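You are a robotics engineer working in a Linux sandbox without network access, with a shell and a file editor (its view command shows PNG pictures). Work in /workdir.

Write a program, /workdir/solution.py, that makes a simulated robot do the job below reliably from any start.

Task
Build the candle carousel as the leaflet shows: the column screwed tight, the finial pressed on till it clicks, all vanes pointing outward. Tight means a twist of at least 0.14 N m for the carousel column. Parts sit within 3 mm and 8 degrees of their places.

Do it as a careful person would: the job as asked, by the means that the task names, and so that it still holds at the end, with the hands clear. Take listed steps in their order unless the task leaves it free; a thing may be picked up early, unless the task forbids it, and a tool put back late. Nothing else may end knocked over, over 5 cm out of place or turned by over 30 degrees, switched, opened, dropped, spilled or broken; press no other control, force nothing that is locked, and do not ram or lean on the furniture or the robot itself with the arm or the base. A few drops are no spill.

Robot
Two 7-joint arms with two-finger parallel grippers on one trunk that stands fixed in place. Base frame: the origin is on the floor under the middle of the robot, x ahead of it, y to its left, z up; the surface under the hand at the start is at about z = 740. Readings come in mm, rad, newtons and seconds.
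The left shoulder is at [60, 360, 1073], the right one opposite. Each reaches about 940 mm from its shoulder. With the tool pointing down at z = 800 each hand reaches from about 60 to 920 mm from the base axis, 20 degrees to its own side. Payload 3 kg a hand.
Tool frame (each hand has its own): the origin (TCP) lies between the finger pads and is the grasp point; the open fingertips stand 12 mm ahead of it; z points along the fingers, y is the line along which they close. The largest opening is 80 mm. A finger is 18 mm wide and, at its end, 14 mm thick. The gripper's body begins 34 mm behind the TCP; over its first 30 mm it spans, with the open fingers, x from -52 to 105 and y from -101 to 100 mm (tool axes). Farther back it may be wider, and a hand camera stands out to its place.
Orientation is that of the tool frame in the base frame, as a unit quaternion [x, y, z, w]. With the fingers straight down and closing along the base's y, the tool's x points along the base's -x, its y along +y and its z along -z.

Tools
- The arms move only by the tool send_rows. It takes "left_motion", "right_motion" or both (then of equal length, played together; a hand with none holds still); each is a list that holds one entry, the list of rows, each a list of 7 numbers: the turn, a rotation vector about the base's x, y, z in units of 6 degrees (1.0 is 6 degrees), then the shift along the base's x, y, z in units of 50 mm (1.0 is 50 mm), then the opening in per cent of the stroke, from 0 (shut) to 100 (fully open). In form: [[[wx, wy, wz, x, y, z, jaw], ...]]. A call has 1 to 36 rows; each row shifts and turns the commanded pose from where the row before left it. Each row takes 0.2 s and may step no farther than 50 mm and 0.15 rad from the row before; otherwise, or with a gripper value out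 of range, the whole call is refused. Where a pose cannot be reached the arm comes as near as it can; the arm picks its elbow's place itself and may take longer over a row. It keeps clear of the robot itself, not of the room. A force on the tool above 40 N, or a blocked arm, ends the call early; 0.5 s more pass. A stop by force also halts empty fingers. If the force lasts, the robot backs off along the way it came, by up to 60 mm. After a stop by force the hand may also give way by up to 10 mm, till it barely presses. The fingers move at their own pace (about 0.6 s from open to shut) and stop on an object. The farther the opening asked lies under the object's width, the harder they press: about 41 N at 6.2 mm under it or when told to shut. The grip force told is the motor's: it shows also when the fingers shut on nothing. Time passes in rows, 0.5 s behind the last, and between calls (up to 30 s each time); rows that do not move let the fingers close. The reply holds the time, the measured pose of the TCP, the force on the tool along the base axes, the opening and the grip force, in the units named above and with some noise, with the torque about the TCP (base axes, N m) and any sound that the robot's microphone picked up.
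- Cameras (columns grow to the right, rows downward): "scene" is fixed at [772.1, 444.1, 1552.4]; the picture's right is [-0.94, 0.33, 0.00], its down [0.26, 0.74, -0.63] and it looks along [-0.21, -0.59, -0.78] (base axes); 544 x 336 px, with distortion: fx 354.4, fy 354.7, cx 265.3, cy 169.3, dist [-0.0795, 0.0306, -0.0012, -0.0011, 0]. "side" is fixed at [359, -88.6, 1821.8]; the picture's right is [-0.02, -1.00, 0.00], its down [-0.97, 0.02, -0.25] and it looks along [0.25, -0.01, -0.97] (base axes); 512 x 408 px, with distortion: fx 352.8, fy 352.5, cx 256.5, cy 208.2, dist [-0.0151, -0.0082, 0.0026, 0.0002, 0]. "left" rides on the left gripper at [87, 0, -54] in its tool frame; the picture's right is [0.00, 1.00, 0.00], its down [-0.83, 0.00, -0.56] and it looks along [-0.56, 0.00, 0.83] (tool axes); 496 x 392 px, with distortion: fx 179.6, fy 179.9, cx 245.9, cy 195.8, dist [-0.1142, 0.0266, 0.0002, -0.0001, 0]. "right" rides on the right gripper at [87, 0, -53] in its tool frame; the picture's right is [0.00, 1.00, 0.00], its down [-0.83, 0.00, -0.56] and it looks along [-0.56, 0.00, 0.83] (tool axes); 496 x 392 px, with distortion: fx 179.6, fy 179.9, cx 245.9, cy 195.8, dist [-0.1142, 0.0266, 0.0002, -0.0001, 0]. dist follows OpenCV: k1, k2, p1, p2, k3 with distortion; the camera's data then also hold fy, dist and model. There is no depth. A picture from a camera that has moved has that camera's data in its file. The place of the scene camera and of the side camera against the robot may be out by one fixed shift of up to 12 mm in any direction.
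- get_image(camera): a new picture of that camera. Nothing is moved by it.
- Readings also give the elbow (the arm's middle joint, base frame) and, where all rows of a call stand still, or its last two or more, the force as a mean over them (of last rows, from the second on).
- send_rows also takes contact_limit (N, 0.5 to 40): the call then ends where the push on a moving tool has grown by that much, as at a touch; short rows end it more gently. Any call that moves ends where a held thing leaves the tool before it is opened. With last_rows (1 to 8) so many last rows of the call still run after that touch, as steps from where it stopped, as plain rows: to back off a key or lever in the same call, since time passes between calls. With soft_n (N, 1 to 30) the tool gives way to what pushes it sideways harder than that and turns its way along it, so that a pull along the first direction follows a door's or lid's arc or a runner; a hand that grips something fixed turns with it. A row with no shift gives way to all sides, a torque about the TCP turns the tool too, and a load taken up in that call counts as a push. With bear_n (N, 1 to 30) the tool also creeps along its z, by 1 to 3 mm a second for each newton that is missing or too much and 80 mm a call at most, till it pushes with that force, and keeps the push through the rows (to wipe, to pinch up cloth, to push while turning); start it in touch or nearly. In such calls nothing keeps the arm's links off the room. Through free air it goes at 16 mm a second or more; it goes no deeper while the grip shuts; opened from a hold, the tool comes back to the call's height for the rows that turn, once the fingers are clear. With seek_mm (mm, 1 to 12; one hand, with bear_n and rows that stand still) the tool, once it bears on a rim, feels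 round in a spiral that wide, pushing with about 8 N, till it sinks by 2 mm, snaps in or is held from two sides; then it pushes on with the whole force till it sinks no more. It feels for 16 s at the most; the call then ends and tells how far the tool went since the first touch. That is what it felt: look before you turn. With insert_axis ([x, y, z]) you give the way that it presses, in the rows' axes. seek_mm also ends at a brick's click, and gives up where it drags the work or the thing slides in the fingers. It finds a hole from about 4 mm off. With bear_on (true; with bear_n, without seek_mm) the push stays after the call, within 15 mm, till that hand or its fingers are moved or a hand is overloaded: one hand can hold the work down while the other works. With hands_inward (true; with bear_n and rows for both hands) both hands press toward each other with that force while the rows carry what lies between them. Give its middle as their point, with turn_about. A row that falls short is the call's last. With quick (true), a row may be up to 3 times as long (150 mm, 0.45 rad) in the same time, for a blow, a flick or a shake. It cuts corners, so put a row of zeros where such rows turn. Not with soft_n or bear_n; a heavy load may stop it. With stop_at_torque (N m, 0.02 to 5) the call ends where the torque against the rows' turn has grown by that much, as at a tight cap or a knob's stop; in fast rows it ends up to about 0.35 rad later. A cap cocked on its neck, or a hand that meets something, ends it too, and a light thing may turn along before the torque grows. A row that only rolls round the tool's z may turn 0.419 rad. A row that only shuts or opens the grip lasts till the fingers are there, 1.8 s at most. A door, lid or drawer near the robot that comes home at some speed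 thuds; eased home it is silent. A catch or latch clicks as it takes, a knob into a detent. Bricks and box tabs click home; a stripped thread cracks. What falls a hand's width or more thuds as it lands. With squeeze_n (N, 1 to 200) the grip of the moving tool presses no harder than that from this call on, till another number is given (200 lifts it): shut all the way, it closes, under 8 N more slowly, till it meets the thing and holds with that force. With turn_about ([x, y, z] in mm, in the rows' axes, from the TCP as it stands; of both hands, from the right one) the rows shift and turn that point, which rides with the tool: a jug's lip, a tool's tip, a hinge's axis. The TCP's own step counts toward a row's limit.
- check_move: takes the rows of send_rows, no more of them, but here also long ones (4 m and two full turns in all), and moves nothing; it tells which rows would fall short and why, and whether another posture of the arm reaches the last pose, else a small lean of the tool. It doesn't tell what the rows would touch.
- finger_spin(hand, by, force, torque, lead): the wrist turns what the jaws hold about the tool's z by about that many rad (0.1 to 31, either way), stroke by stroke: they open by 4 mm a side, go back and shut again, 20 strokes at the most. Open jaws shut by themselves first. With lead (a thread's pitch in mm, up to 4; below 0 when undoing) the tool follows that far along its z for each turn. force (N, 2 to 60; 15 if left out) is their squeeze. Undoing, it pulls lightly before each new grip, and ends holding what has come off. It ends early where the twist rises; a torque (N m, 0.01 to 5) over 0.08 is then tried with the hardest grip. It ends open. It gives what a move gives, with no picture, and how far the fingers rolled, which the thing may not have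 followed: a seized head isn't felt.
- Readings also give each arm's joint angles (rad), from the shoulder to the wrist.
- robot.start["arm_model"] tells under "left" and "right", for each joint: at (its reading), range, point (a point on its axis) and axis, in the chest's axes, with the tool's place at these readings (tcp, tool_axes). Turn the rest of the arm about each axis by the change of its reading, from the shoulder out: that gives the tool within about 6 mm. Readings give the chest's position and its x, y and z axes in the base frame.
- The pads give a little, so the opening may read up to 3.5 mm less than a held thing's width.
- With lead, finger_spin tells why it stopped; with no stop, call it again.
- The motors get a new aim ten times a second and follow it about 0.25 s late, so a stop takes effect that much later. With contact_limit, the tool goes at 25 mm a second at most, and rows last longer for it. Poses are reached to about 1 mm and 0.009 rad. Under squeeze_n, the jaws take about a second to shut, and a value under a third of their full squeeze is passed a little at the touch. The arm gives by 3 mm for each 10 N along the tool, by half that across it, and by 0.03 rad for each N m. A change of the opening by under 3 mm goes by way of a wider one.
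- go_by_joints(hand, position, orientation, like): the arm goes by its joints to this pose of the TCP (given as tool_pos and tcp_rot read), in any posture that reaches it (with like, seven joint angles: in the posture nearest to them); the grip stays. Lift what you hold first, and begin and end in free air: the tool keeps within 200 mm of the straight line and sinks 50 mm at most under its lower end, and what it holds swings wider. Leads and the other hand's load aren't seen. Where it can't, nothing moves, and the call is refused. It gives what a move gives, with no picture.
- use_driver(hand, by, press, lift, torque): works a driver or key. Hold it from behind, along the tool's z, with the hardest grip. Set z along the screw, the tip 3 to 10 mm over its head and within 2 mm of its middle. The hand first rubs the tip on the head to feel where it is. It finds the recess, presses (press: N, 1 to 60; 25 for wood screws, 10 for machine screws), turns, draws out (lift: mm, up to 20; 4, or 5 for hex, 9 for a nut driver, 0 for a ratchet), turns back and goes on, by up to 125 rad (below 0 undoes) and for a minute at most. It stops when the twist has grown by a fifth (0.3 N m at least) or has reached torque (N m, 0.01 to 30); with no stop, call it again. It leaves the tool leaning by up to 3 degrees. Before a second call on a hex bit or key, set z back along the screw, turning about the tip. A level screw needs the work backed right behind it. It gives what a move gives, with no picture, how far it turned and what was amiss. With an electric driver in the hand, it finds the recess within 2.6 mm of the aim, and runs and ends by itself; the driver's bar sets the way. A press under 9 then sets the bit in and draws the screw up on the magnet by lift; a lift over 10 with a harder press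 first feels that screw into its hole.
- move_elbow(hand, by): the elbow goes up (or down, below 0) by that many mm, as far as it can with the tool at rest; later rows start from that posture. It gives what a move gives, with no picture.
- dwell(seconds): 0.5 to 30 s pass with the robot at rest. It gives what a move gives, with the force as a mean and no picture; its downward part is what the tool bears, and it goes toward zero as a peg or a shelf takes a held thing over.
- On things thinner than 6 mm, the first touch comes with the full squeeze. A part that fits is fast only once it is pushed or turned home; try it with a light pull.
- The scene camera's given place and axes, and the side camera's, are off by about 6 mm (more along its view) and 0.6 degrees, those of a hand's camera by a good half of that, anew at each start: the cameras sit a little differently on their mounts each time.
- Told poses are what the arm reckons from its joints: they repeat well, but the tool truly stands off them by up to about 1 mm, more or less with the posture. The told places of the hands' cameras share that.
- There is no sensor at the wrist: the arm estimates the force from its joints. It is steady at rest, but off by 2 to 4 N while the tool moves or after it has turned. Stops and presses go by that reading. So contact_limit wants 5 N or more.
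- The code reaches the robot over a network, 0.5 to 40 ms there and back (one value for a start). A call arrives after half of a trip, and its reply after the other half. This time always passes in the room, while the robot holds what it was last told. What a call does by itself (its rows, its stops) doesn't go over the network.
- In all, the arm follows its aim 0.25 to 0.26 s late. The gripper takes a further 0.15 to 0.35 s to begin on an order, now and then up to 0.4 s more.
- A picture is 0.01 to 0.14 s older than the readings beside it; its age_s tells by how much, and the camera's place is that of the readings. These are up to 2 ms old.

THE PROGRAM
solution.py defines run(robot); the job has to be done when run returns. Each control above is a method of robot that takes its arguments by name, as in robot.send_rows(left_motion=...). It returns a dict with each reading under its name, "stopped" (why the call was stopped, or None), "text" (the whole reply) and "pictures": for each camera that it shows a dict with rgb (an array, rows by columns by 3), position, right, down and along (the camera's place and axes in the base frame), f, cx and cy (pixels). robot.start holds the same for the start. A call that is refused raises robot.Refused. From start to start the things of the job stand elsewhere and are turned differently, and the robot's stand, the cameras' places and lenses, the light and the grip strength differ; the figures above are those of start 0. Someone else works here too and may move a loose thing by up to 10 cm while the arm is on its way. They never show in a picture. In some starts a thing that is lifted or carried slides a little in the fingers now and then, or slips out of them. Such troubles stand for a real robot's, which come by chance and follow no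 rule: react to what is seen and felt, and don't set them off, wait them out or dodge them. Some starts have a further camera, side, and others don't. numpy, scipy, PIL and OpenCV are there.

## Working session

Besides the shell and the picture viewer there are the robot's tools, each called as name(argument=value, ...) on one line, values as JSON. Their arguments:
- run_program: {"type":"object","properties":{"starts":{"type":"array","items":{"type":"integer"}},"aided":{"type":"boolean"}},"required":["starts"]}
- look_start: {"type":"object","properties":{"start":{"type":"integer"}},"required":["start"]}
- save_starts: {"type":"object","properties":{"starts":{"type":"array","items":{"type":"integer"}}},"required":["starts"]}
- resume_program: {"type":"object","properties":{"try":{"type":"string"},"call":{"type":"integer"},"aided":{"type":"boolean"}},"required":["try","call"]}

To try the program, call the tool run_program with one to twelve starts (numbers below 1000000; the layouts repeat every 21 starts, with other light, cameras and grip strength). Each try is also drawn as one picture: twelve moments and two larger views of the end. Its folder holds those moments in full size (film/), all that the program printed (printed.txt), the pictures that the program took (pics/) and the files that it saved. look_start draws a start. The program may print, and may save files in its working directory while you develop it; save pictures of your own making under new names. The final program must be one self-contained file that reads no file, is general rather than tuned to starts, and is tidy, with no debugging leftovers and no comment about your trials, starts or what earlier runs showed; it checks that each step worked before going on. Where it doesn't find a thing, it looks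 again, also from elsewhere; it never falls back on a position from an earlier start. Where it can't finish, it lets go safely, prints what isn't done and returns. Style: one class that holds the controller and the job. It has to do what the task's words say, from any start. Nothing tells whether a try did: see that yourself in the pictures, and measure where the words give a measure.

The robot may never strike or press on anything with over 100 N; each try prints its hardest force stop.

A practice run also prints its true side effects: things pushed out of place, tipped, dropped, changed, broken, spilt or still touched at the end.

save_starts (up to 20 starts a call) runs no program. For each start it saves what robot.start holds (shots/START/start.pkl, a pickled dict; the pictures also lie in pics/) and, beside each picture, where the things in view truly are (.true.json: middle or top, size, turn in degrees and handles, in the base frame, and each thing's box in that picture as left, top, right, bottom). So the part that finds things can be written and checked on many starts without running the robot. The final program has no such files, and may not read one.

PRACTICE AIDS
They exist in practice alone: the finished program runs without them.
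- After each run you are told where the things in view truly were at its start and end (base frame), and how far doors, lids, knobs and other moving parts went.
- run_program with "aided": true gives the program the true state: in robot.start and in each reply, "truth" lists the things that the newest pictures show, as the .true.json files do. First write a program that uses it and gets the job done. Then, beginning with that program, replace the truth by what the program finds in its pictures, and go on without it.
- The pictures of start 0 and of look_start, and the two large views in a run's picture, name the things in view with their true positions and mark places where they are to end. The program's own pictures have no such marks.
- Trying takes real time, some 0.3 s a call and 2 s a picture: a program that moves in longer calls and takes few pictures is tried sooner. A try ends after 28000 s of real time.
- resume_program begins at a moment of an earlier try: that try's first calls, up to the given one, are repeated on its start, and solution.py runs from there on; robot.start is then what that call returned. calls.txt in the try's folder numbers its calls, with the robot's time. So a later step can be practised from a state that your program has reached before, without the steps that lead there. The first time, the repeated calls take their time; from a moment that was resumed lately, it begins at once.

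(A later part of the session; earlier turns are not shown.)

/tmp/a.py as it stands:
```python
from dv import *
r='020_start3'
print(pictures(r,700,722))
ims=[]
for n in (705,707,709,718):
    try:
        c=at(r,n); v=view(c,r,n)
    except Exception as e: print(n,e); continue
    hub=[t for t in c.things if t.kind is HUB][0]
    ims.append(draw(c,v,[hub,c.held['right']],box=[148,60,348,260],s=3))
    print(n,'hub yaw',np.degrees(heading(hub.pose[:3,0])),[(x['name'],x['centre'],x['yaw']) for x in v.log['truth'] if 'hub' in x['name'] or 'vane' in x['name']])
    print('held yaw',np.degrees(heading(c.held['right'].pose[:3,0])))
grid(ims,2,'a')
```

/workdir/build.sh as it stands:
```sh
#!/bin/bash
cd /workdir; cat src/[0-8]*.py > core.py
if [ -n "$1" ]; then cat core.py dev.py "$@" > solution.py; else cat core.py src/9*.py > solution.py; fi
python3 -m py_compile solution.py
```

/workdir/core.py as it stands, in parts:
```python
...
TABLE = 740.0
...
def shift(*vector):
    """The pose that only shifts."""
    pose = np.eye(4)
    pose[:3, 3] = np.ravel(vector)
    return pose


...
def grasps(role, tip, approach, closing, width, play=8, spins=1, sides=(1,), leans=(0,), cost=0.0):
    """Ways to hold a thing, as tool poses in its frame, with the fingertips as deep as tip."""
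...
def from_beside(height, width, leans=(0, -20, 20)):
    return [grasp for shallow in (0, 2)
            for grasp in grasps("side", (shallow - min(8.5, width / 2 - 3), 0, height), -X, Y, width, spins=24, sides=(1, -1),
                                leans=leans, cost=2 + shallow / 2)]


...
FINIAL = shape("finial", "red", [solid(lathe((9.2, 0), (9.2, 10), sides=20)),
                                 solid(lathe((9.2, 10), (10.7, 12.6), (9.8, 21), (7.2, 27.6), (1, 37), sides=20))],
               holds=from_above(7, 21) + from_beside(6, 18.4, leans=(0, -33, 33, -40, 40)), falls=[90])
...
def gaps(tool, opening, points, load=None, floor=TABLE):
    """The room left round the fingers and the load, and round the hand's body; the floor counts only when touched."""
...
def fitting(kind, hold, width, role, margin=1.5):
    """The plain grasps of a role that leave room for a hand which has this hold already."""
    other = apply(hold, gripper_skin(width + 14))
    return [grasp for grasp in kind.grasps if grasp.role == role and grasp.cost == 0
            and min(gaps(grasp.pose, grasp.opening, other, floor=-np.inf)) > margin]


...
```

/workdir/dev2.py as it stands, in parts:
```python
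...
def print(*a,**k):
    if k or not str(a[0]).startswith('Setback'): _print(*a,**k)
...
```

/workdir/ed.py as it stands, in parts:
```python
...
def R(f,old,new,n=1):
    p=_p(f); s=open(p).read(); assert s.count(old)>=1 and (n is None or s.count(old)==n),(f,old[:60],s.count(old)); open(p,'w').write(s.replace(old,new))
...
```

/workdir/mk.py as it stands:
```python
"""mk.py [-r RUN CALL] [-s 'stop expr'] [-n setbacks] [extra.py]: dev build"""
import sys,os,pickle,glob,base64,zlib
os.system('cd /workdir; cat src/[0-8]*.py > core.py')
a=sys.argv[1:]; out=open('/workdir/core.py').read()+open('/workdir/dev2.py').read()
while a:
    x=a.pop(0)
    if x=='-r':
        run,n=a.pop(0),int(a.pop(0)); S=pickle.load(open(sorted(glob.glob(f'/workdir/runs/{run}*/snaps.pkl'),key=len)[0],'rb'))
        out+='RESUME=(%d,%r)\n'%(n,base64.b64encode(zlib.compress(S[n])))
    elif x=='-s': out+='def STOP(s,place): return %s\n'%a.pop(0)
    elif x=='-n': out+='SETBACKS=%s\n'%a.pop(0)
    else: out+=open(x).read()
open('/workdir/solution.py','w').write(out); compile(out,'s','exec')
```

```bash
cd /workdir && cat src/60_job* && cat x_drop.py && cat a.py
```

```text
    # --------------------------------------------------------------------- job

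    def list_places(self):
        """The leaflet's steps: which kind of part goes where on which other."""
        def add(kind, on, offset):
            self.places.append(Record(kind=kind, on=on, offset=offset, thing=None))
            return self.places[-1]

        for holder in [add(HOLDER, self.base, recess) for recess in RECESSES]:
            add(TEALIGHT, holder, shift(0, 0, 2))
        column = add(COLUMN, self.base, shift(0, 0, BASE_TOP))
        hub = add(HUB, column, shift(0, 0, 117) @ turn(Z * deg(30)))
        add(FINIAL, hub, shift(0, 0, 36))
        for slot in SLOTS:
            add(VANE, hub, slot)

    def seat(self, place):
        return place.on.thing.pose @ place.offset

    def next_place(self):
        """The next empty place; for a vane the slot that points most to the left of the right arm's way."""
        empty = [place for place in self.places if not place.thing]
        if empty and empty[0].kind is VANE:
            way = bearing(heading(self.base.thing.pose[:3, 3] - self.shoulder("right")) + deg(120))
            return max(empty, key=lambda place: self.seat(place)[:3, 0] @ way)
        return empty[0] if empty else None

    def seating(self, hand, place, hold, width):
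        """The best way for a hand with this hold on a part to bring it to its place, or None."""
        options, kind = [], place.kind
        for yaw in np.linspace(0, 2 * np.pi, kind.fold or 18, endpoint=False):
            tool = self.seat(place) @ shift(0, 0, SEATS[kind.name].stop + 2) @ turn(Z * yaw) @ hold
            options.append(Record(yaw=yaw, tool=tool, hover=shift(0, 0, 50) @ tool, opening=width + 10, cost=0))
        beside = self.riders(place.on.thing) if kind is VANE else []
        return self.choose(hand, options, self.obstacles(hand, *beside, *self.loose(kind), alone=True))

    def passes(self, hand, kind, hold, role):
        """The roles by which the hands must take a part over in turn before it can be mounted."""
        if kind is VANE and hand == "right":
            return [] if stands_in_hand(hold) else ["blade", "top"]
        return [] if role == "top" else ["top"]

    def plan_pick(self, hand, thing, place, points):
        """The best grasp of a part from which the hands can go on to mount it, or None."""
        costs = {}

        def further(option):
            grasp = option.grasp
            if grasp.family not in costs:
                roles = self.passes(hand, thing.kind, grasp.pose, grasp.role)
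                if roles:
                    costs[grasp.family] = len(roles) / 2 if fitting(thing.kind, grasp.pose, grasp.width, roles[0], 3.5) else None
                elif thing.kind is VANE:
                    costs[grasp.family] = 0
                else:
                    seating = self.seating(hand, place, grasp.pose, grasp.width)
                    costs[grasp.family] = seating and seating.total
            return costs[grasp.family]

        grasps = thing.kind.grasps
        if thing.kind is VANE:
            grasps = [grasp for grasp in grasps if (grasp.role == "blade") == (hand == "left")]
        if thing.kind is COLUMN:
            grasps = [grasp for grasp in grasps if grasp.role != "top" or grasp.cost == 0]
        return self.choose(hand, self.grasp_options(thing, grasps), points, further)

    def make_room(self):
        """Set aside the vanes that the finished carousel would shut in."""
        finished = apply(self.base.thing.pose, FINISHED.skin)
        gone = self.loose(HOLDER, TEALIGHT, COLUMN, HUB, FINIAL)
        for thing in self.supply(VANE):
            points = np.vstack([self.obstacles("right", *gone, alone=True), finished])
            near = norm(thing.pose[:2, 3] - self.base.thing.pose[:2, 3]) < 330
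            if near and not self.plan_pick("right", thing, None, points):
                self.set_aside(thing)

    def fetch(self, parts, place):
        """Get one of the parts into a hand so that it can go to its place; returns that hand."""
        for thing in parts:
            plans = [(hand, plan) for hand in HANDS
                     if (plan := self.plan_pick(hand, thing, place, self.obstacles(hand, alone=True)))]
            if plans:
                break
            if self.on_carousel(thing) and self.set_aside(thing):
                raise RuntimeError(f"a {place.kind.name} had to be taken off the carousel first")
        else:
            if any(map(self.set_aside, parts)) or any(map(self.draw_near, parts)):
                raise RuntimeError(f"a {place.kind.name} had to be laid elsewhere first")
            for thing in parts:
                thing.score = 0.0
            raise RuntimeError(f"no hand gets at a {place.kind.name}")
        hand, plan = min(plans, key=lambda pair: pair[1].total)
        self.pick(hand, thing, plan)
        for role in self.passes(hand, thing.kind, thing.hold, plan.grasp.role):
            self.pass_on(hand, role)
            hand = OTHER[hand]
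        self.park(OTHER[hand])
        return hand

    def is_seated(self, thing, place, high=5):
        """Whether a part is in its place, and no higher than that, as nearly as pictures tell; the hub may have turned."""
        local = inverse(place.on.thing.pose) @ thing.pose
        if thing.kind is VANE:
            local = turn(Z * (heading(place.offset[:3, 3]) - heading(local[:3, 3]))) @ local
        off, level = inverse(place.offset) @ local, np.cos(deg(14))
        high += SEATS["column"].stop * (thing.kind is COLUMN)
        return norm(off[:2, 3]) < 6 and -6 < off[2, 3] < high and off[2, 2] > level and (thing.kind is not VANE or off[0, 0] > level)

    def entered(self, thing):
        """The empty place that a loose part has fallen into, or None. A holder may only seem to be in its shallow one."""
        empty = [place for place in self.places if place.kind is thing.kind and not place.thing and place.on.thing]
        if empty and thing.kind is not HOLDER:
            place = min(empty, key=lambda place: norm(self.seat(place)[:3, 3] - thing.pose[:3, 3]))
            if self.is_seated(thing, place, high=14 if thing.kind is VANE or thing.kind is FINIAL else 6):
                return place
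        return None

    def on_carousel(self, thing):
        """Whether a loose part lies on the base or on what it bears."""
        points = apply(inverse(self.base.thing.pose) @ thing.pose, thing.kind.skin)
        return np.any((norm(points[:, :2]) < 88) & (points[:, 2] > BASE_TOP - 6))

    def sight(self, hand, place):
        """From above a place, measure how the part is held and where the thing stands that is to bear it."""
        thing, parent = self.held[hand], place.on.thing
        aside = 0 if thing.kind is VANE else -30
        views = self.glance(hand, (aside, 35, 0), (aside, -35, 0))
        self.check_hold(hand)
        if thing.kind is VANE and not stands_in_hand(thing.hold):
            raise RuntimeError("the vane has slid too far in the fingers")
        if thing.kind is VANE:
            self.orient(parent, views, most=18)
        self.locate(parent, views, ROCKING if parent.kind is HUB or parent.kind is COLUMN else RESTING)

    def insert(self, hand, place):
        """Bring the held part over its place and lower it in; after a miss, feel beside, and now and then measure anew."""
        thing, seat = self.held[hand], SEATS[place.kind.name]
        option = self.seating(hand, place, thing.hold, thing.grasp.width)
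        if not option:
            raise RuntimeError(f"the {thing.kind.name} can't be brought to its place")
        self.travel(hand, option.hover, option.joints)
        axes = frame(np.zeros(3), Z, option.tool[:3, 1])[:3, :2]

        def goal(height, probe=(0, 0)):
            return shift(axes @ probe) @ self.seat(place) @ shift(0, 0, height) @ turn(Z * option.yaw) @ thing.hold

        def height():
            return apply(inverse(self.seat(place)), thing.pose[:3, 3])[2]

        def enters(probe):
            for force in (seat.force, seat.force + 5):
                self.line(hand, goal(seat.stop - 1 - force / 3, probe), 12, contact_limit=force)
                self.check_hold(hand)
                if thing.kind is FINIAL and self.clicked:
                    return True
                if thing.kind is not FINIAL and not seat.stop + 3 < height() < seat.entry - 4.5:
                    break
            return height() < seat.inside

        misses = []
        for _ in range(3):
            self.sight(hand, place)
            self.line(hand, goal(50))
            self.line(hand, goal(seat.entry + 14), 60, contact_limit=8)
            clear, misses = seat.entry + 4, misses[3:]
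            for _ in range(5):
                probe = likeliest(misses)
                self.settle(hand, goal(clear, probe), 25)
                if enters(probe):
                    return
                if height() > seat.entry + 6:
                    place.on.thing.score = 0.0
                    raise RuntimeError(f"the {thing.kind.name} meets something above its place")
                misses.append(difference(goal(height()), self.pose(hand))[0] @ axes)
                clear = max(seat.entry + 4, height() + 5)
                self.line(hand, shift(0, 0, clear + 1 - height()) @ self.pose(hand), 25)
                self.check_hold(hand)
            self.line(hand, goal(50), 60)
        raise RuntimeError(f"the {thing.kind.name} doesn't go into its place")

    def roll(self, hand, angle, step, **options):
        count = int(np.ceil(abs(angle) / step))
        return count > 0 and self.rows(hand, [(self.aim[hand][:3, 2] * angle / count, np.zeros(3))] * count, **options)

    def screw(self, hand, place, free):
        """Turn the gripped column down until it is tight; for the first free rad it surely runs freely.

        The hand presses so that the base stays. When the column is home, the twist grows until the fingers slip and
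        sink on it or the base turns along; either takes well over the twist that is asked for.
        """
        base, (low, high) = self.base.thing, self.model[hand]["range"][6]
        sense = np.sign(self.forward(hand, self.joints(hand))[2][6] @ self.aim[hand][:3, 2])

        def room(way):
            joint = self.joints(hand)[6]
            return max(0.0, (high - joint if way * sense > 0 else joint - low) - 0.5)

        def press(depth):
            self.line(hand, shift(0, 0, self.pose(hand)[2, 3] - self.aim[hand][2, 3] - depth) @ self.aim[hand], 20)

        stalls, axis = 0, self.aim[hand][:3, 3]
        for _ in range(12):
            self.grip(hand, 0, squeeze=30)
            press(3.5 if free > 4 else 6)
            if free > 0.4:
                start = room(1)
                self.roll(hand, min(start, free), 0.25, stop_at_torque=0.4)
                free -= start - room(1)
            else:
                level, yaw = self.pose(hand)[2, 3], heading(base.pose[:3, 0])
                sunk = dragged = False
                while room(1) > 0.3 and not (sunk or dragged):
                    self.roll(hand, 0.3, 0.15)
                    level -= 0.3 * PITCH
                    self.orient(base, [self.look(hand)], most=24)
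                    sunk, dragged = level - self.pose(hand)[2, 3] > 2, wrap(yaw - heading(base.pose[:3, 0])) > deg(7)
                stalls = stalls + sunk + 2 * dragged
            press(0)
            self.tight = stalls > 1
            if self.tight:
                return
            self.grip(hand, 40)
            self.roll(hand, -min(room(-1), 5.0), 0.41)
            self.glimpse(base, [self.look(hand)], RESTING)
            middle = apply(self.seat(place), (112 + max(0, free + 5) * PITCH) * Z)
            strayed = (middle - axis) * [1, 1, 0]
            middle -= unit(strayed) * min(norm(strayed), 2.5)
            self.settle(hand, shift(middle - self.aim[hand][:3, 3]) @ self.aim[hand], 20)
        raise RuntimeError("the column doesn't get tight")

    def regrip(self, thing):
        """Grip a part that stands in its place, in order to drive it home; returns the hand."""
        grasps = [grasp for grasp in thing.kind.grasps if grasp.role == "top" and (grasp.cost == 0 or thing.kind is VANE)]
        for hand in self.hands_near(thing):
            option = self.choose(hand, self.grasp_options(thing, grasps), self.obstacles(hand, alone=True))
            if option:
                self.park(OTHER[hand])
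                self.take(hand, thing, option)
                self.held[hand] = None
                return hand
        raise RuntimeError(f"no hand gets at the {thing.kind.name}")

    def index_hub(self, hand, place):
        """With the vane just put in, turn the hub on by a slot and to the leaflet's angle, and let it come to rest."""
        hub, centre = place.on.thing, place.on.thing.pose[:3, 3]
        angle = wrap(heading(self.base.thing.pose[:3, 0]) + deg(30) - heading(hub.pose[:3, 0]), deg(60))
        angle -= deg(60) if self.next_place() else 0
        self.line(hand, shift(0, 0, self.pose(hand)[2, 3] + 1 - self.aim[hand][2, 3]) @ self.aim[hand], 20)
        turns = [shift(centre) @ turn(Z * part) @ shift(-centre) for part in np.linspace(0, angle, 3 + int(abs(angle) / 0.1))]
        poses = [part @ self.aim[hand] for part in turns]
        self.rows(hand, [difference(*pair)[::-1] for pair in zip(poses, poses[1:])])
        self.shove(hub, turns[-1] @ hub.pose)
        self.grip(hand, self.opening(hand) + 4)
        self.call("dwell", seconds=2)

    def confirm(self, hand, place):
        """Let go of a part and see that it sits in its place."""
        self.let_go(hand, 2 if place.kind is VANE else 5)
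        thing, parent, views = place.thing, place.on.thing, self.glance(hand, (-25, 35, 0))
        if place.kind is VANE:
            self.orient(parent, views, most=24)
        elif place.kind is not FINIAL:
            self.glimpse(self.base.thing, views, RESTING)
            self.reseat()
        seated = self.sits(place, views, LEVEL if place.kind is COLUMN else ROCKING)
        if seated and place.kind is COLUMN and thing.pose[2, 3] - self.seat(place)[2, 3] > 4:
            self.tight = False
        self.reseat()
        if not seated:
            thing.score = 0.0
            raise RuntimeError(f"the {thing.kind.name} isn't seen in its place")

    def press_home(self, thing, place):
        """Grip a part that stands in its place, but isn't home, and press it down."""
        hand = self.regrip(thing)
        self.line(hand, shift(0, 0, -15) @ self.aim[hand], 12, contact_limit=SEATS[place.kind.name].force + 7)
        self.occupy(place, thing)
        self.confirm(hand, place)

    def adopt(self, thing, place):
        """Go on with a part that has fallen into its place."""
        if thing.kind is VANE and not self.is_seated(thing, place, high=6):
            self.press_home(thing, place)
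        else:
            self.occupy(place, thing)
            self.find_carousel()

    def mount(self, place):
        """Put a part in this place, or go on with one that has got into a place already."""
        if place.kind is HUB and not self.tight:
            hand = self.regrip(place.on.thing)
            self.screw(hand, place.on, free=0)
            return self.confirm(hand, place.on)
        if place.kind is VANE and not self.clicked and self.presses < 3:
            self.presses += 1
            top = next(place for place in self.places if place.kind is FINIAL)
            return self.press_home(top.thing, top)
        parts = self.supply(place.kind)
        for thing in parts:
            if entered := self.entered(thing):
                return self.adopt(thing, entered)
        hand = self.fetch(parts, place)
        self.insert(hand, place)
        self.occupy(place, self.held[hand])
        self.held[hand] = None
        if place.kind is COLUMN:
            self.screw(hand, place, free=18)
        if place.kind is VANE:
            self.index_hub(hand, place)
        return self.confirm(hand, place)

    def occupy(self, place, thing):
        place.thing, thing.tumbled, thing.score = thing, False, 1.0
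        thing.pose = self.seat(place) @ DROOP if thing.kind is VANE else self.seat(place)

    def recover(self):
        """Free both hands after a setback."""
        for hand in HANDS:
            if not self.held[hand] and self.busy[hand]:
                self.let_go(hand, 4)
        for hand in HANDS:
            if self.held[hand]:
                self.line(hand, shift(0, 0, 15) @ self.aim[hand], 40)
                self.put_down(hand)

    def work(self):
        """Go on with the job from whatever state it is in."""
        self.recover()
        if not self.base.thing or self.streak % 4 == 3:
            self.survey(twist=0.1 * self.streak)
        if any(part.score < PLAUSIBLE for part in [self.base.thing] + self.riders(self.base.thing)):
            self.find_carousel()
        if not any(place.thing for place in self.places) and self.streak < 6:
            self.make_room()
        while place := self.next_place():
            self.mount(place)
            self.streak = 0
        if not self.audit():
            raise RuntimeError("not all parts are seen in their places")

    def build(self):
        for hand in HANDS:
            self.calibrate(hand, self.develop(hand, self.robot.start["pictures"][hand]))
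        self.list_places()
        for _ in range(SETBACKS):
            try:
                self.work()
                break
            except (RuntimeError, self.robot.Refused) as setback:
                print(f"Setback: {setback}.")
                self.streak += 1
        self.withdraw()
        undone = [place.kind.name for place in self.places if not place.thing]
        undone += ["tightening the column"] * (not self.tight) + ["the finial's click"] * (not self.clicked)
        print("Not done: " + ", ".join(undone) + "." if undone else "The carousel is built.")

    def withdraw(self):
        """Leave both hands empty and clear of the work, as far as that can be."""
        for step in (self.recover, *(functools.partial(self.park, hand) for hand in HANDS)):
            try:
                step()
            except (RuntimeError, self.robot.Refused) as setback:
                print(f"Setback: {setback}.")
DROPS={'finial':75}
def _places(s):
    Carousel.list_places(s); s.places[:]=[p for p in s.places if p.kind.name not in ('holder','tealight')]; s.pending=dict(DROPS)
Dev.list_places=_places
Dev.audit=lambda s: True
def _far(s):
    far=[t for t in s.loose(VANE) if norm(t.pose[:2,3]-[60,-360])>840]
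    if not far or getattr(s,'did',0): return
    s.did=1; t=far[0]; s.search(t)
    def T(): return [(x['centre'],x['yaw'],x['tilt']) for x in s.now.get('truth',[]) if x['name']=='blue vane' and x['centre'][0]>860]
    pd=s.put_down
    def back(hand):
        s.look(hand); s.say('LIFTED',s.opening(hand),T()); s.line(hand,shift(0,0,-24)@s.aim[hand],15,contact_limit=6); s.let_go(hand,4)
    s.put_down=back
    try: s.say('aside',s.set_aside(t))
    finally: del s.put_down
    t.score=0; s.search(t); s.say(T())
    s.say('drag',s.draw_near(t)); s.search(t); s.say(T())
Dev.make_room=_far
_ins=Dev.insert
def _insert(s,hand,place):
    t=s.held[hand]
    if t.kind.name in s.pending:
        tilt=s.pending.pop(t.kind.name); opts=[]
        for (c,spot),yaw in itertools.product(s.free_spots(),deg(np.arange(0,360,30))):
            tool=fingers_down(spot+(t.hold[2,3]*np.cos(deg(tilt))+(50 if tilt<45 else 90))*Z,yaw,deg(tilt))
            opts.append(Record(tool=tool,hover=tool,opening=80,cost=c+s.random.normal()))
        o=s.choose(hand,opts,s.obstacles(hand)); s.travel(hand,o.tool,o.joints)
        s.lose(hand); s.grip(hand,80); s.say('DROPPED'); raise RuntimeError('injected drop')
    return _ins(s,hand,place)
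Dev.insert=_insert
def STOP(s,place): return place.kind is VANE and s.clicked
from sv import *
for s in (3,9,17,18,19,20,25,29,33,34,35,37):
    run='023_start%d'%s
    t0=time.time(); c=resurvey(run,True); T=truth(s%21); tall=c.clutter[c.clutter[:,2]>900]
    print(run,'%.0fs'%(time.time()-t0),'lack',{k.name:c.lacking(k) for k in KINDS.values() if c.lacking(k)},'tall',len(tall),tall[tall[:,1]<300][:,:2][::40].tolist())
    for t in c.things:
        if t.kind.name in NAMES:
            e,x=err(t,T)
            if norm(e)>3.5 or t.score<.6: print('   ',t.kind.name,apply(t.pose,t.kind.middle).round(),'%.2f'%t.score,'T'*t.tumbled,e)
```

```bash
cd /workdir && cat ed.py && cat src/40_find* && cat src/00_head* src/90_run*
```

```text
"""tiny edit helper: R(file, old, new); F(file, name, newtext) replaces a whole def"""
import re,glob
def _p(f): return glob.glob(f'/workdir/src/{f}*')[0] if f[0].isdigit() else '/workdir/'+f
def R(f,old,new,n=1):
    p=_p(f); s=open(p).read(); assert s.count(old)>=1 and (n is None or s.count(old)==n),(f,old[:60],s.count(old)); open(p,'w').write(s.replace(old,new))
def F(f,name,new):
    p=_p(f); s=open(p).read(); m=re.search(r'^( *)def %s\('%name,s,re.M); ind=m.group(1)
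    e=re.compile(r'\n+(?=^ {0,%d}[^ \n])'%len(ind),re.M).search(s,m.end()); end=e.start() if e else len(s.rstrip())
    open(p,'w').write(s[:m.start()]+new.strip('\n')+s[end:] if new else s[:m.start()]+s[end:].lstrip('\n'))

    # --------------------------------------------------- knowing where things are

    def riders(self, thing):
        """The parts that are mounted on a thing, and those on them."""
        direct = [place.thing for place in self.places if place.thing and place.on.thing is thing]
        return direct + [rider for part in direct for rider in self.riders(part)]

    def pointers(self, thing):
        """The mounted parts that show how the base or the hub is turned."""
        kinds = {"base": ("holder", "tealight"), "hub": ("vane",)}.get(thing.kind.name, ())
        return [part for part in self.riders(thing) if part.kind.name in kinds]

    def shove(self, thing, pose):
        """Note a thing's new pose, for all that it bears and for the hand that holds it."""
        change = pose @ inverse(thing.pose)
        for part in [thing] + self.riders(thing):
            part.pose = change @ part.pose
        for hand in HANDS:
            if self.held[hand] is thing:
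                thing.hold = inverse(pose) @ self.pose(hand)

    def loose(self, *kinds):
        mounted = [place.thing for place in self.places]
        return [thing for thing in without(self.things, *mounted) if any(thing.kind is kind for kind in kinds)]

    def slack(self, thing):
        """How a thing that lies still may be off its believed pose."""
        if any(thing is held for held in self.held.values()):
            return FREE
        if thing.tumbled:
            level = any(abs(thing.pose[2, 2] - rest[2, 2]) < 1e-3 for rest in thing.kind.lies)
            return LEVEL if level and thing.kind is not VANE else FREE
        mounted = any(place.thing is thing for place in self.places)
        if mounted and thing.kind is COLUMN and not self.tight:
            return LEVEL
        return ROCKING if thing.kind is VANE or (mounted and thing.kind is HUB) else RESTING

    def glimpse(self, thing, views, slack):
        """Refine a thing's pose; returns whether it is there, and still there in the last view."""
        before, pointers = thing.pose, self.pointers(thing)
        self.fit(thing, views, slack, helpers=pointers if len(pointers) >= thing.kind.fold else [])
        there = self.judge(thing, views).score > PLAUSIBLE and not self.judge(thing, views[-1:]).denied
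        found, thing.pose = thing.pose, before
        if there:
            self.shove(thing, found)
        return there

    def locate(self, thing, views, slack):
        if not self.glimpse(thing, views, slack):
            thing.score = 0.0
            raise RuntimeError(f"the {thing.kind.name} isn't where it was")

    def orient(self, thing, views, most=180):
        """Turn a round thing, by so many degrees at most, until its openings and what it bears agree with the views."""
        start, riders = thing.pose, self.pointers(thing)
        views = sorted(views, key=lambda view: -len(self.edges(thing, view).points))[:3]

        def agreement(angle):
            self.shove(thing, start @ turn(Z * angle))
            return (self.judge(thing, views).marks + sum(self.judge(part, views).colour for part in riders)
                    - 0.02 * abs(angle))

        most = min(most, 180 if riders else 180 // thing.kind.fold)
        self.shove(thing, start @ turn(Z * max(deg(np.arange(-most, most, 3)), key=agreement)))
        self.glimpse(thing, sorted(views, key=lambda view: self.judge(thing, [view]).score), self.slack(thing))

    def overview(self, twist):
        views = []
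        for hand, x, y, yaw in STATIONS:
            self.park(OTHER[hand])
            goal = viewpoint(np.array([x, y, 1130.0]), 0, deg(yaw) + twist, deg(68))
            for joints in self.postures(hand, goal)[:1]:
                self.travel(hand, goal, joints, floor=1030)
                views.append(self.look(hand))
        return views

    def lacking(self, kind):
        """How many parts of a kind are still to be found."""
        wanted = sum(place.kind is kind and not place.thing for place in self.places) if kind.grasps else 1
        return wanted - len(self.loose(kind))

    def gather(self, kind, views):
        """Find the things of a kind that are lacking, the best matches first; failing that, note where they may be."""
        wanted, found, doubtful = self.lacking(kind), [], []
        for tumbled in (False, True) if kind.grasps else (False,):
            misses = []
            while (sum(tumbled or thing.score > SURE for thing in found) < wanted and len(found) < wanted + 3
                   and (thing := self.discover(kind, views, in_work_area, tumbled, misses))):
                found.append(thing)
                self.things.append(thing)
            doubtful += misses
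        self.things = without(self.things, *sorted(found, key=lambda thing: -thing.score)[wanted:])
        for thing in sorted(doubtful, key=lambda thing: -thing.score):
            middles = [apply(other.pose, kind.middle) for other in [thing] + self.loose(kind)]
            if self.lacking(kind) > 0 and thing.score > 0.25 and np.sum(norm(middles - middles[0]) < 40) == 1:
                self.things.append(thing)

    def explain_clutter(self):
        known = KDTree(np.vstack([apply(thing.pose, thing.kind.skin)[:, :2] for thing in self.things]))
        self.clutter = self.clutter[known.query(self.clutter[:, :2])[0] > 30]

    def survey(self, twist=0.0):
        """Look over the whole table and find all the parts that aren't mounted yet."""
        views = self.overview(twist)
        self.things = without(self.things, *self.loose(LEAFLET)) + [self.find_leaflet(views)]
        self.clutter = self.map_table(views)
        self.things = without(self.things, *self.loose(RACK, *PARTS))
        for kind in (BASE, RACK, *PARTS[:-1]):
            self.gather(kind, views)
        if not self.base.thing:
            if not self.loose(BASE):
                raise RuntimeError("the base isn't in sight")
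            self.square_cameras(views, self.loose(BASE, HUB, HOLDER, TEALIGHT))
            for thing in self.loose(BASE, RACK, *PARTS):
                self.fit(thing, views, FREE if thing.tumbled else RESTING)
                thing.score = self.judge(thing, views).score
            self.orient(self.loose(BASE)[0], views)
            self.base.thing = self.loose(BASE)[0]
        self.gather(VANE, views)
        self.explain_clutter()

    def peer(self, thing, earlier):
        """Look at a thing's place from close by, from another side than in the earlier views."""
        place = apply(thing.pose, thing.kind.middle)
        top = max(apply(part.pose, part.kind.corners)[:, 2].max() for part in [thing] + self.riders(thing))
        distance = 190 + 1.2 * (top - place[2])
        hand = "left" if place[1] > 60 else "right"
        self.park(OTHER[hand])
        options, around = [], place + box([-20, 20], [-20, 20], [5])
        for yaw, elevation, farther in itertools.product(deg(np.arange(0, 360, 30)), deg([56, 72, 42]), (0, 70, 150)):
            tool = viewpoint(place, distance + farther, yaw, elevation)
            eye = (tool @ CAMERA_MOUNT)[:3, 3]
            alike = max([unit(eye - place) @ unit(view.pose[:3, 3] - place) for view in earlier], default=0)
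            hidden = np.any([screened(apply(inverse(other.pose), eye), apply(inverse(other.pose), around), part, 0)
                             for other in without(self.things, thing, *self.riders(thing))
                             if norm(other.pose[:3, 3] - place) < 300 for part in other.kind.solids] + [around[:, 0] < 0], 0)
            options.append(Record(tool=tool, hover=tool, opening=self.opening(hand),
                                  cost=farther / 100 + abs(elevation - 1) + 12 * max(0, alike - 0.7) + 3 * hidden.mean()))
        option = self.choose(hand, options, self.obstacles(hand), margin=15)
        if not option:
            raise RuntimeError(f"there is no view of the {thing.kind.name}")
        self.travel(hand, option.tool, option.joints, floor=top + 40)
        return self.look(hand)

    def search(self, thing):
        """Look for a thing round its last place, from ever more sides; returns the views, or None if it isn't there."""
        place, views, best = apply(thing.pose, thing.kind.middle), [self.peer(thing, [])], None

        def area(points):
            return (norm(points[..., :2] - place[:2]) < 190) & in_work_area(points)

        while len(views) < 4 and not (best and best.score > SURE):
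            views.append(self.peer(thing, views))
            known, self.things = self.things, without(self.things, thing)
            same = Record(kind=thing.kind, pose=thing.pose, tumbled=thing.tumbled)
            self.fit(same, views, self.slack(thing))
            same.score = self.judge(same, views).score * self.is_borne(same)
            matches = [self.steadied(same, views) if same.tumbled else same] + ([best] if best else [])
            self.things = without(self.things, *self.riders(thing))
            for tumbled in (False, True) if thing.kind is not BASE else (False,):
                if max(match.score for match in matches) < SURE + 0.1:
                    matches += filter(None, [self.discover(thing.kind, views, area, tumbled, [])])
            self.things = known
            best = max(matches, key=lambda match: match.score - 0.04 * match.tumbled)
        if best.score < PLAUSIBLE:
            return None
        if thing.kind is BASE:
            best.pose[:3, :3] = thing.pose[:3, :3]
        self.shove(thing, best.pose)
        thing.score, thing.tumbled = max(best.score, SURE), best.tumbled
        self.explain_clutter()
        return views

    def find_carousel(self):
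        """Find the base again with all that is on it, and how it and the hub are turned."""
        views = self.search(self.base.thing)
        if not views:
            raise RuntimeError("the base isn't in sight")
        self.orient(self.base.thing, views)
        self.reseat()
        for place in self.places:
            if place.thing and place.kind is HUB:
                self.orient(place.thing, views)
        for place in reversed(self.places):
            if place.thing and place.thing.score < PLAUSIBLE:
                place.thing.score = 1.0
                if not self.riders(place.thing) and not self.sits(place, views, self.slack(place.thing)):
                    self.recheck(place)
        self.reseat()

    def reseat(self):
        """Take the mounted parts to be just in their places again; only the hub keeps its own turn."""
        for place in self.places:
            if place.thing:
                spin = heading((inverse(self.seat(place)) @ place.thing.pose)[:3, 0]) if place.kind is HUB else 0.0
                place.thing.pose = self.seat(place) @ (DROOP if place.kind is VANE else turn(Z * spin))

    def audit(self):
        """Look the finished carousel over from several sides; returns whether all parts are seen in their places."""
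        unseen = [place for place in self.places if not self.riders(place.thing)]
        hub, views = unseen[-1].on.thing, []
        while unseen and len(views) < 4:
            views.append(self.peer(hub, views))
            if len(views) > 1:
                self.orient(hub, views, most=30)
                unseen = [place for place in unseen if not any(self.sits(place, [view], HELD_DOWN) for view in views)]
        return all([self.recheck(place) for place in unseen])

    def sits(self, place, views, slack):
        return self.glimpse(place.thing, views, slack) and self.is_seated(place.thing, place)

    def recheck(self, place):
        """Look closely for a mounted part that wasn't seen; unless it is in its place, it counts as loose again."""
        thing, place.thing.score = place.thing, 0.0
        if self.search(thing) and self.is_seated(thing, place):
            self.occupy(place, thing)
        else:
            place.thing, thing.tumbled = None, thing.tumbled or thing.score < SURE
        return bool(place.thing)

    def verify(self, thing):
        """Look for a loose part whose pose is in doubt; one that isn't found is forgotten."""
        if thing.score < SURE and not self.search(thing):
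            self.things = without(self.things, thing)
            return False
        return True

    def supply(self, kind):
        """The loose parts of a kind, each at a sure pose, the nearest to the base first."""
        for attempt in range(4):
            if parts := list(filter(self.verify, self.loose(kind))):
                return sorted(parts, key=lambda thing: norm(thing.pose[:2, 3] - self.base.thing.pose[:2, 3]))
            if attempt < 3:
                self.survey(twist=0.5 * attempt)
        raise RuntimeError(f"no {kind.name} is in sight")
"""Build the candle carousel: holders, tealights, column, hub, finial, six vanes.

Lengths are in mm and angles in rad. A pose is a 4 x 4 matrix in the base frame.
"""
import functools
import itertools
from types import SimpleNamespace as Record

import cv2
import numpy as np
from scipy.optimize import least_squares
from scipy.sparse.csgraph import dijkstra
from scipy.spatial import ConvexHull, KDTree
from scipy.spatial.transform import Rotation

X, Y, Z = np.eye(3)
HANDS = ("left", "right")
deg = np.radians
inverse = np.linalg.inv



def run(robot):
    Carousel(robot).build()
```

```bash
cd /workdir && python3 - <<'E'
from ed import *
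R('06','''def from_above(depth, width, play=8):
    return grasps("top", depth * Z, -Z, Y, width, play, spins=24, leans=(0, -7, 7, -14, 14, -22, 22, -32, 32))''',
'''def from_above(depth, width, play=8, leans=(0, -7, 7, -14, 14, -22, 22, -32, 32), cost=0.0):
    return grasps("top", depth * Z, -Z, Y, width, play, spins=24, leans=leans, cost=cost)''')
R('06','''holds=from_above(7, 21) + from_beside(6, 18.4, leans=(0, -33, 33, -40, 40)), falls=[90])''',
'''holds=from_above(7, 21) + from_above(11, 21, play=6, leans=(-22, 22, -32, 32), cost=1)
               + from_beside(4, 18.4, leans=(-33, 33, -40, 40)), falls=[90])''')
R('06','''    """The plain grasps of a role that leave room for a hand which has this hold already."""''',
'''    """The grasps of a role that leave room for a hand which has this hold already; only the small finial's may lean."""''')
R('06','''grasp.role == role and grasp.cost == 0
''','''grasp.role == role and (grasp.cost == 0 or kind is FINIAL)
''')
R('50','''cost=crowding + height / 100 + abs(yaw) / 60 + abs(roll) / 60,''','''cost=grasp.cost + crowding + height / 100 + abs(yaw) / 60 + abs(roll) / 60,''')
E
./build.sh; cat > a.py <<'E'
from core import *
import time
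k=FINIAL
pose=k.lies[1]
for g in k.grasps:
    if g.role!='side': continue
    tool=shift(0,0,TABLE)@pose@g.pose
    if min(gaps(tool,g.opening,np.zeros((0,3))))<0: continue
    t0=time.time()
    f=fitting(k,g.pose,g.width,'top',3.5); f2=fitting(k,g.pose,g.width,'top',1.5)
    print(np.round(g.family[1:4],1),tool[2,2].round(2),len(f),len(f2),sorted({(x.family[1],x.family[3]) for x in f}),round(time.time()-t0,2))
E
python3 a.py
```

```text
[ 2.  1. 33.] -0.84 4 12 [(1, -32), (1, 32)] 1.47
[ 2.  1. 40.] -0.77 8 16 [(1, -32), (1, 32)] 1.4
[ 2. -1. 33.] -0.84 0 0 [] 2.19
[ 2. -1. 40.] -0.77 0 0 [] 2.18
[ 3.  1. 33.] -0.84 0 8 [] 1.49
[ 3.  1. 40.] -0.77 4 20 [(1, -32), (1, 32)] 1.46
[ 3. -1. 33.] -0.84 0 0 [] 2.2
[ 3. -1. 40.] -0.77 0 0 [] 2.25
```

```bash
cd /workdir && python3 mk.py -n 8 x_drop.py && cat dev2.py | head -80
```

```text
import pickle, time, traceback, io, base64, zlib
np.set_printoptions(precision=1, suppress=True, linewidth=200)
KINDS = {k.name: k for k in (BASE, HOLDER, TEALIGHT, COLUMN, HUB, FINIAL, VANE, RACK, LEAFLET)}
NAMES={'base':'carousel base','holder':'tealight holder','tealight':'tall tealight','hub':'vane hub','column':'carousel column','finial':'red finial','vane':'blue vane'}
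CENTRE={'base':(0,0,18),'holder':(0,0,6.5),'tealight':(0,0,9.5),'hub':(0,0,22),'column':(0,0,70.5),'finial':(0,0,18.5),'vane':(30.5,0,20)}
class _P(pickle.Pickler):
    def persistent_id(s, o): return o.name if isinstance(o, Record) and hasattr(o, 'solids') and hasattr(o, 'name') else None
class _U(pickle.Unpickler):
    def persistent_load(s, n): return KINDS[n]
def dumps(o): b = io.BytesIO(); _P(b).dump(o); return b.getvalue()
def loads(b): return _U(io.BytesIO(b)).load()
STATE = ('aim','jaw','camera','held','things','places','clutter','table','base','tight','model','busy','streak','clicked','presses')
RESUME = None
class Dev(Carousel):
    def __init__(s, robot):
        s.log=[]; s.n=0; s.depth=0; s.out=open('trace.txt','w'); s.t0=time.time(); s.snaps={}; s.stack=[]
        if RESUME:
            s.n, blob = RESUME; st = loads(zlib.decompress(base64.b64decode(blob))); robot.start['arm_model'] = st['model']
        super().__init__(robot)
        if RESUME: vars(s).update(st)
    def say(s,*a): print('%4d %4.0f '%(s.n,s.now['clock'])+' '*s.depth+' '.join(map(str,a)),file=s.out,flush=True)
    def snap(s): return dumps({k:getattr(s,k) for k in STATE if hasattr(s,k)})
    def call(s, control, **a):
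        try: r=super().call(control, **a); s.n+=1
        except s.robot.Refused as e:
            s.say('REFUSED',str(e)[:80],*([s.joints(a['hand']),np.array(a['like'])] if 'like' in a else [])); raise
        pics={c:{**p,'rgb':None} for c,p in r['pictures'].items()} if control=='get_image' else {}
        s.log.append({**{k:v for k,v in r.items() if k!='text'},'n':s.n,'tag':'/'.join(s.stack) if pics else None,'control':control,'args':a,'pictures':pics,
                      'state':dumps({k:getattr(s,k) for k in STATE if k not in('clutter','table','model') and hasattr(s,k)}) if pics else None})
        if r['stopped'] or r.get('heard'):
            h=a.get('hand') or ('left' if 'left_motion' in a else 'right')
            s.say('!',control,(r['stopped'] or '')[:90],r.get('heard') or '',s.pose(h)[:3,3],'F',r[h+'_ft_force'])
        return r
    def terr(s,t):
        C=[x for x in s.now.get('truth',[]) if x['name']==NAMES.get(t.kind.name)]
        if not C: return ''
        p=apply(t.pose,CENTRE[t.kind.name]); x=min(C,key=lambda x:norm(p-x['centre']))
        return 'err %s tilt %.0f/%s'%(p-x['centre'],np.degrees(np.arccos(np.clip(t.pose[2,2],-1,1))),x.get('tilt'))
    def glimpse(s,t,views,slack):
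        b=apply(t.pose,t.kind.middle); r=super().glimpse(t,views,slack)
        s.say('locate' if r else 'MISSED',t.kind.name,len(views),'%.2f/%.2f'%(s.judge(t,views).score,s.judge(t,views[-1:]).score),'moved',apply(t.pose,t.kind.middle)-b,s.terr(t)); return r
    def roll(s,h,angle,*a,**k):
        z=s.pose(h)[2,3]; r=super().roll(h,angle,*a,**k)
        if angle>0: s.say('rolled %.1f z %.1f %+.1f'%(angle,s.pose(h)[2,3],s.pose(h)[2,3]-z),'F',s.now[h+'_ft_force'][2],'tz %.2f'%s.twist(h),[(x['centre'][2],x['yaw']) for x in s.now.get('truth',[]) if 'carousel' in x['name']])
        return r
    def look(s,h): s.last=super().look(h); return s.last
    def check_hold(s,h):
        t=s.held[h]
        try: super().check_hold(h)
        finally:
            view=s.last
            o=inverse(t.grasp.pose)@t.hold
            s.say('hold',h,'%.2f'%s.judge(t,[view]).score,'op',s.opening(h),'off',o[:3,3],np.degrees(difference(np.eye(4),o)[1]),s.terr(t))
    def calibrate(s,*a):
        if not RESUME: super().calibrate(*a)
    def list_places(s):
        if not RESUME: super().list_places()
    def make_room(s):
        if not RESUME: super().make_room()
    def save(s): pickle.dump(s.log,open('log.pkl','wb')); pickle.dump(s.snaps,open('snaps.pkl','wb'))
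def _brief(x):
    if isinstance(x,str): return x
    if isinstance(x,Record) and hasattr(x,'grasp') and hasattr(x,'tool'): return '%s%s'%(getattr(x.grasp,'family',None) and x.grasp.family[:4] or (x.grasp.pose[:3,3].round(),round(x.grasp.width),round(x.opening)),'%.1f'%x.total)
    if isinstance(x,Record) and hasattr(x,'kind'): return x.kind.name+(str(apply(x.pose,x.kind.middle).round().astype(int)) if hasattr(x,'pose') else '')
    return ''
def _trace(name):
    inner=getattr(Dev,name)
    def f(s,*a,**k):
        if name=='mount': s.snaps[s.n]=s.snap(); s.save()
        s.say(name,*map(_brief,a)); s.depth+=1; s.stack.append(name)
        try:
            if name=='mount' and STOP(s,a[0]): raise KeyboardInterrupt
            r=inner(s,*a,**k)
            if name=='survey': s.say(*['%s %.2f%s'%(_brief(t),t.score,'T'*getattr(t,'tumbled',0)) for t in s.things if t.score<.7 or t.kind is VANE])
            if name=='search': s.say('->',_brief(a[0]),r and len(r),'T'*a[0].tumbled,'%.2f'%a[0].score,s.terr(a[0]))
            return r
        except RuntimeError as e:
            if not hasattr(e,'told'): e.told=1; s.say('SETBACK',e)
            raise
```

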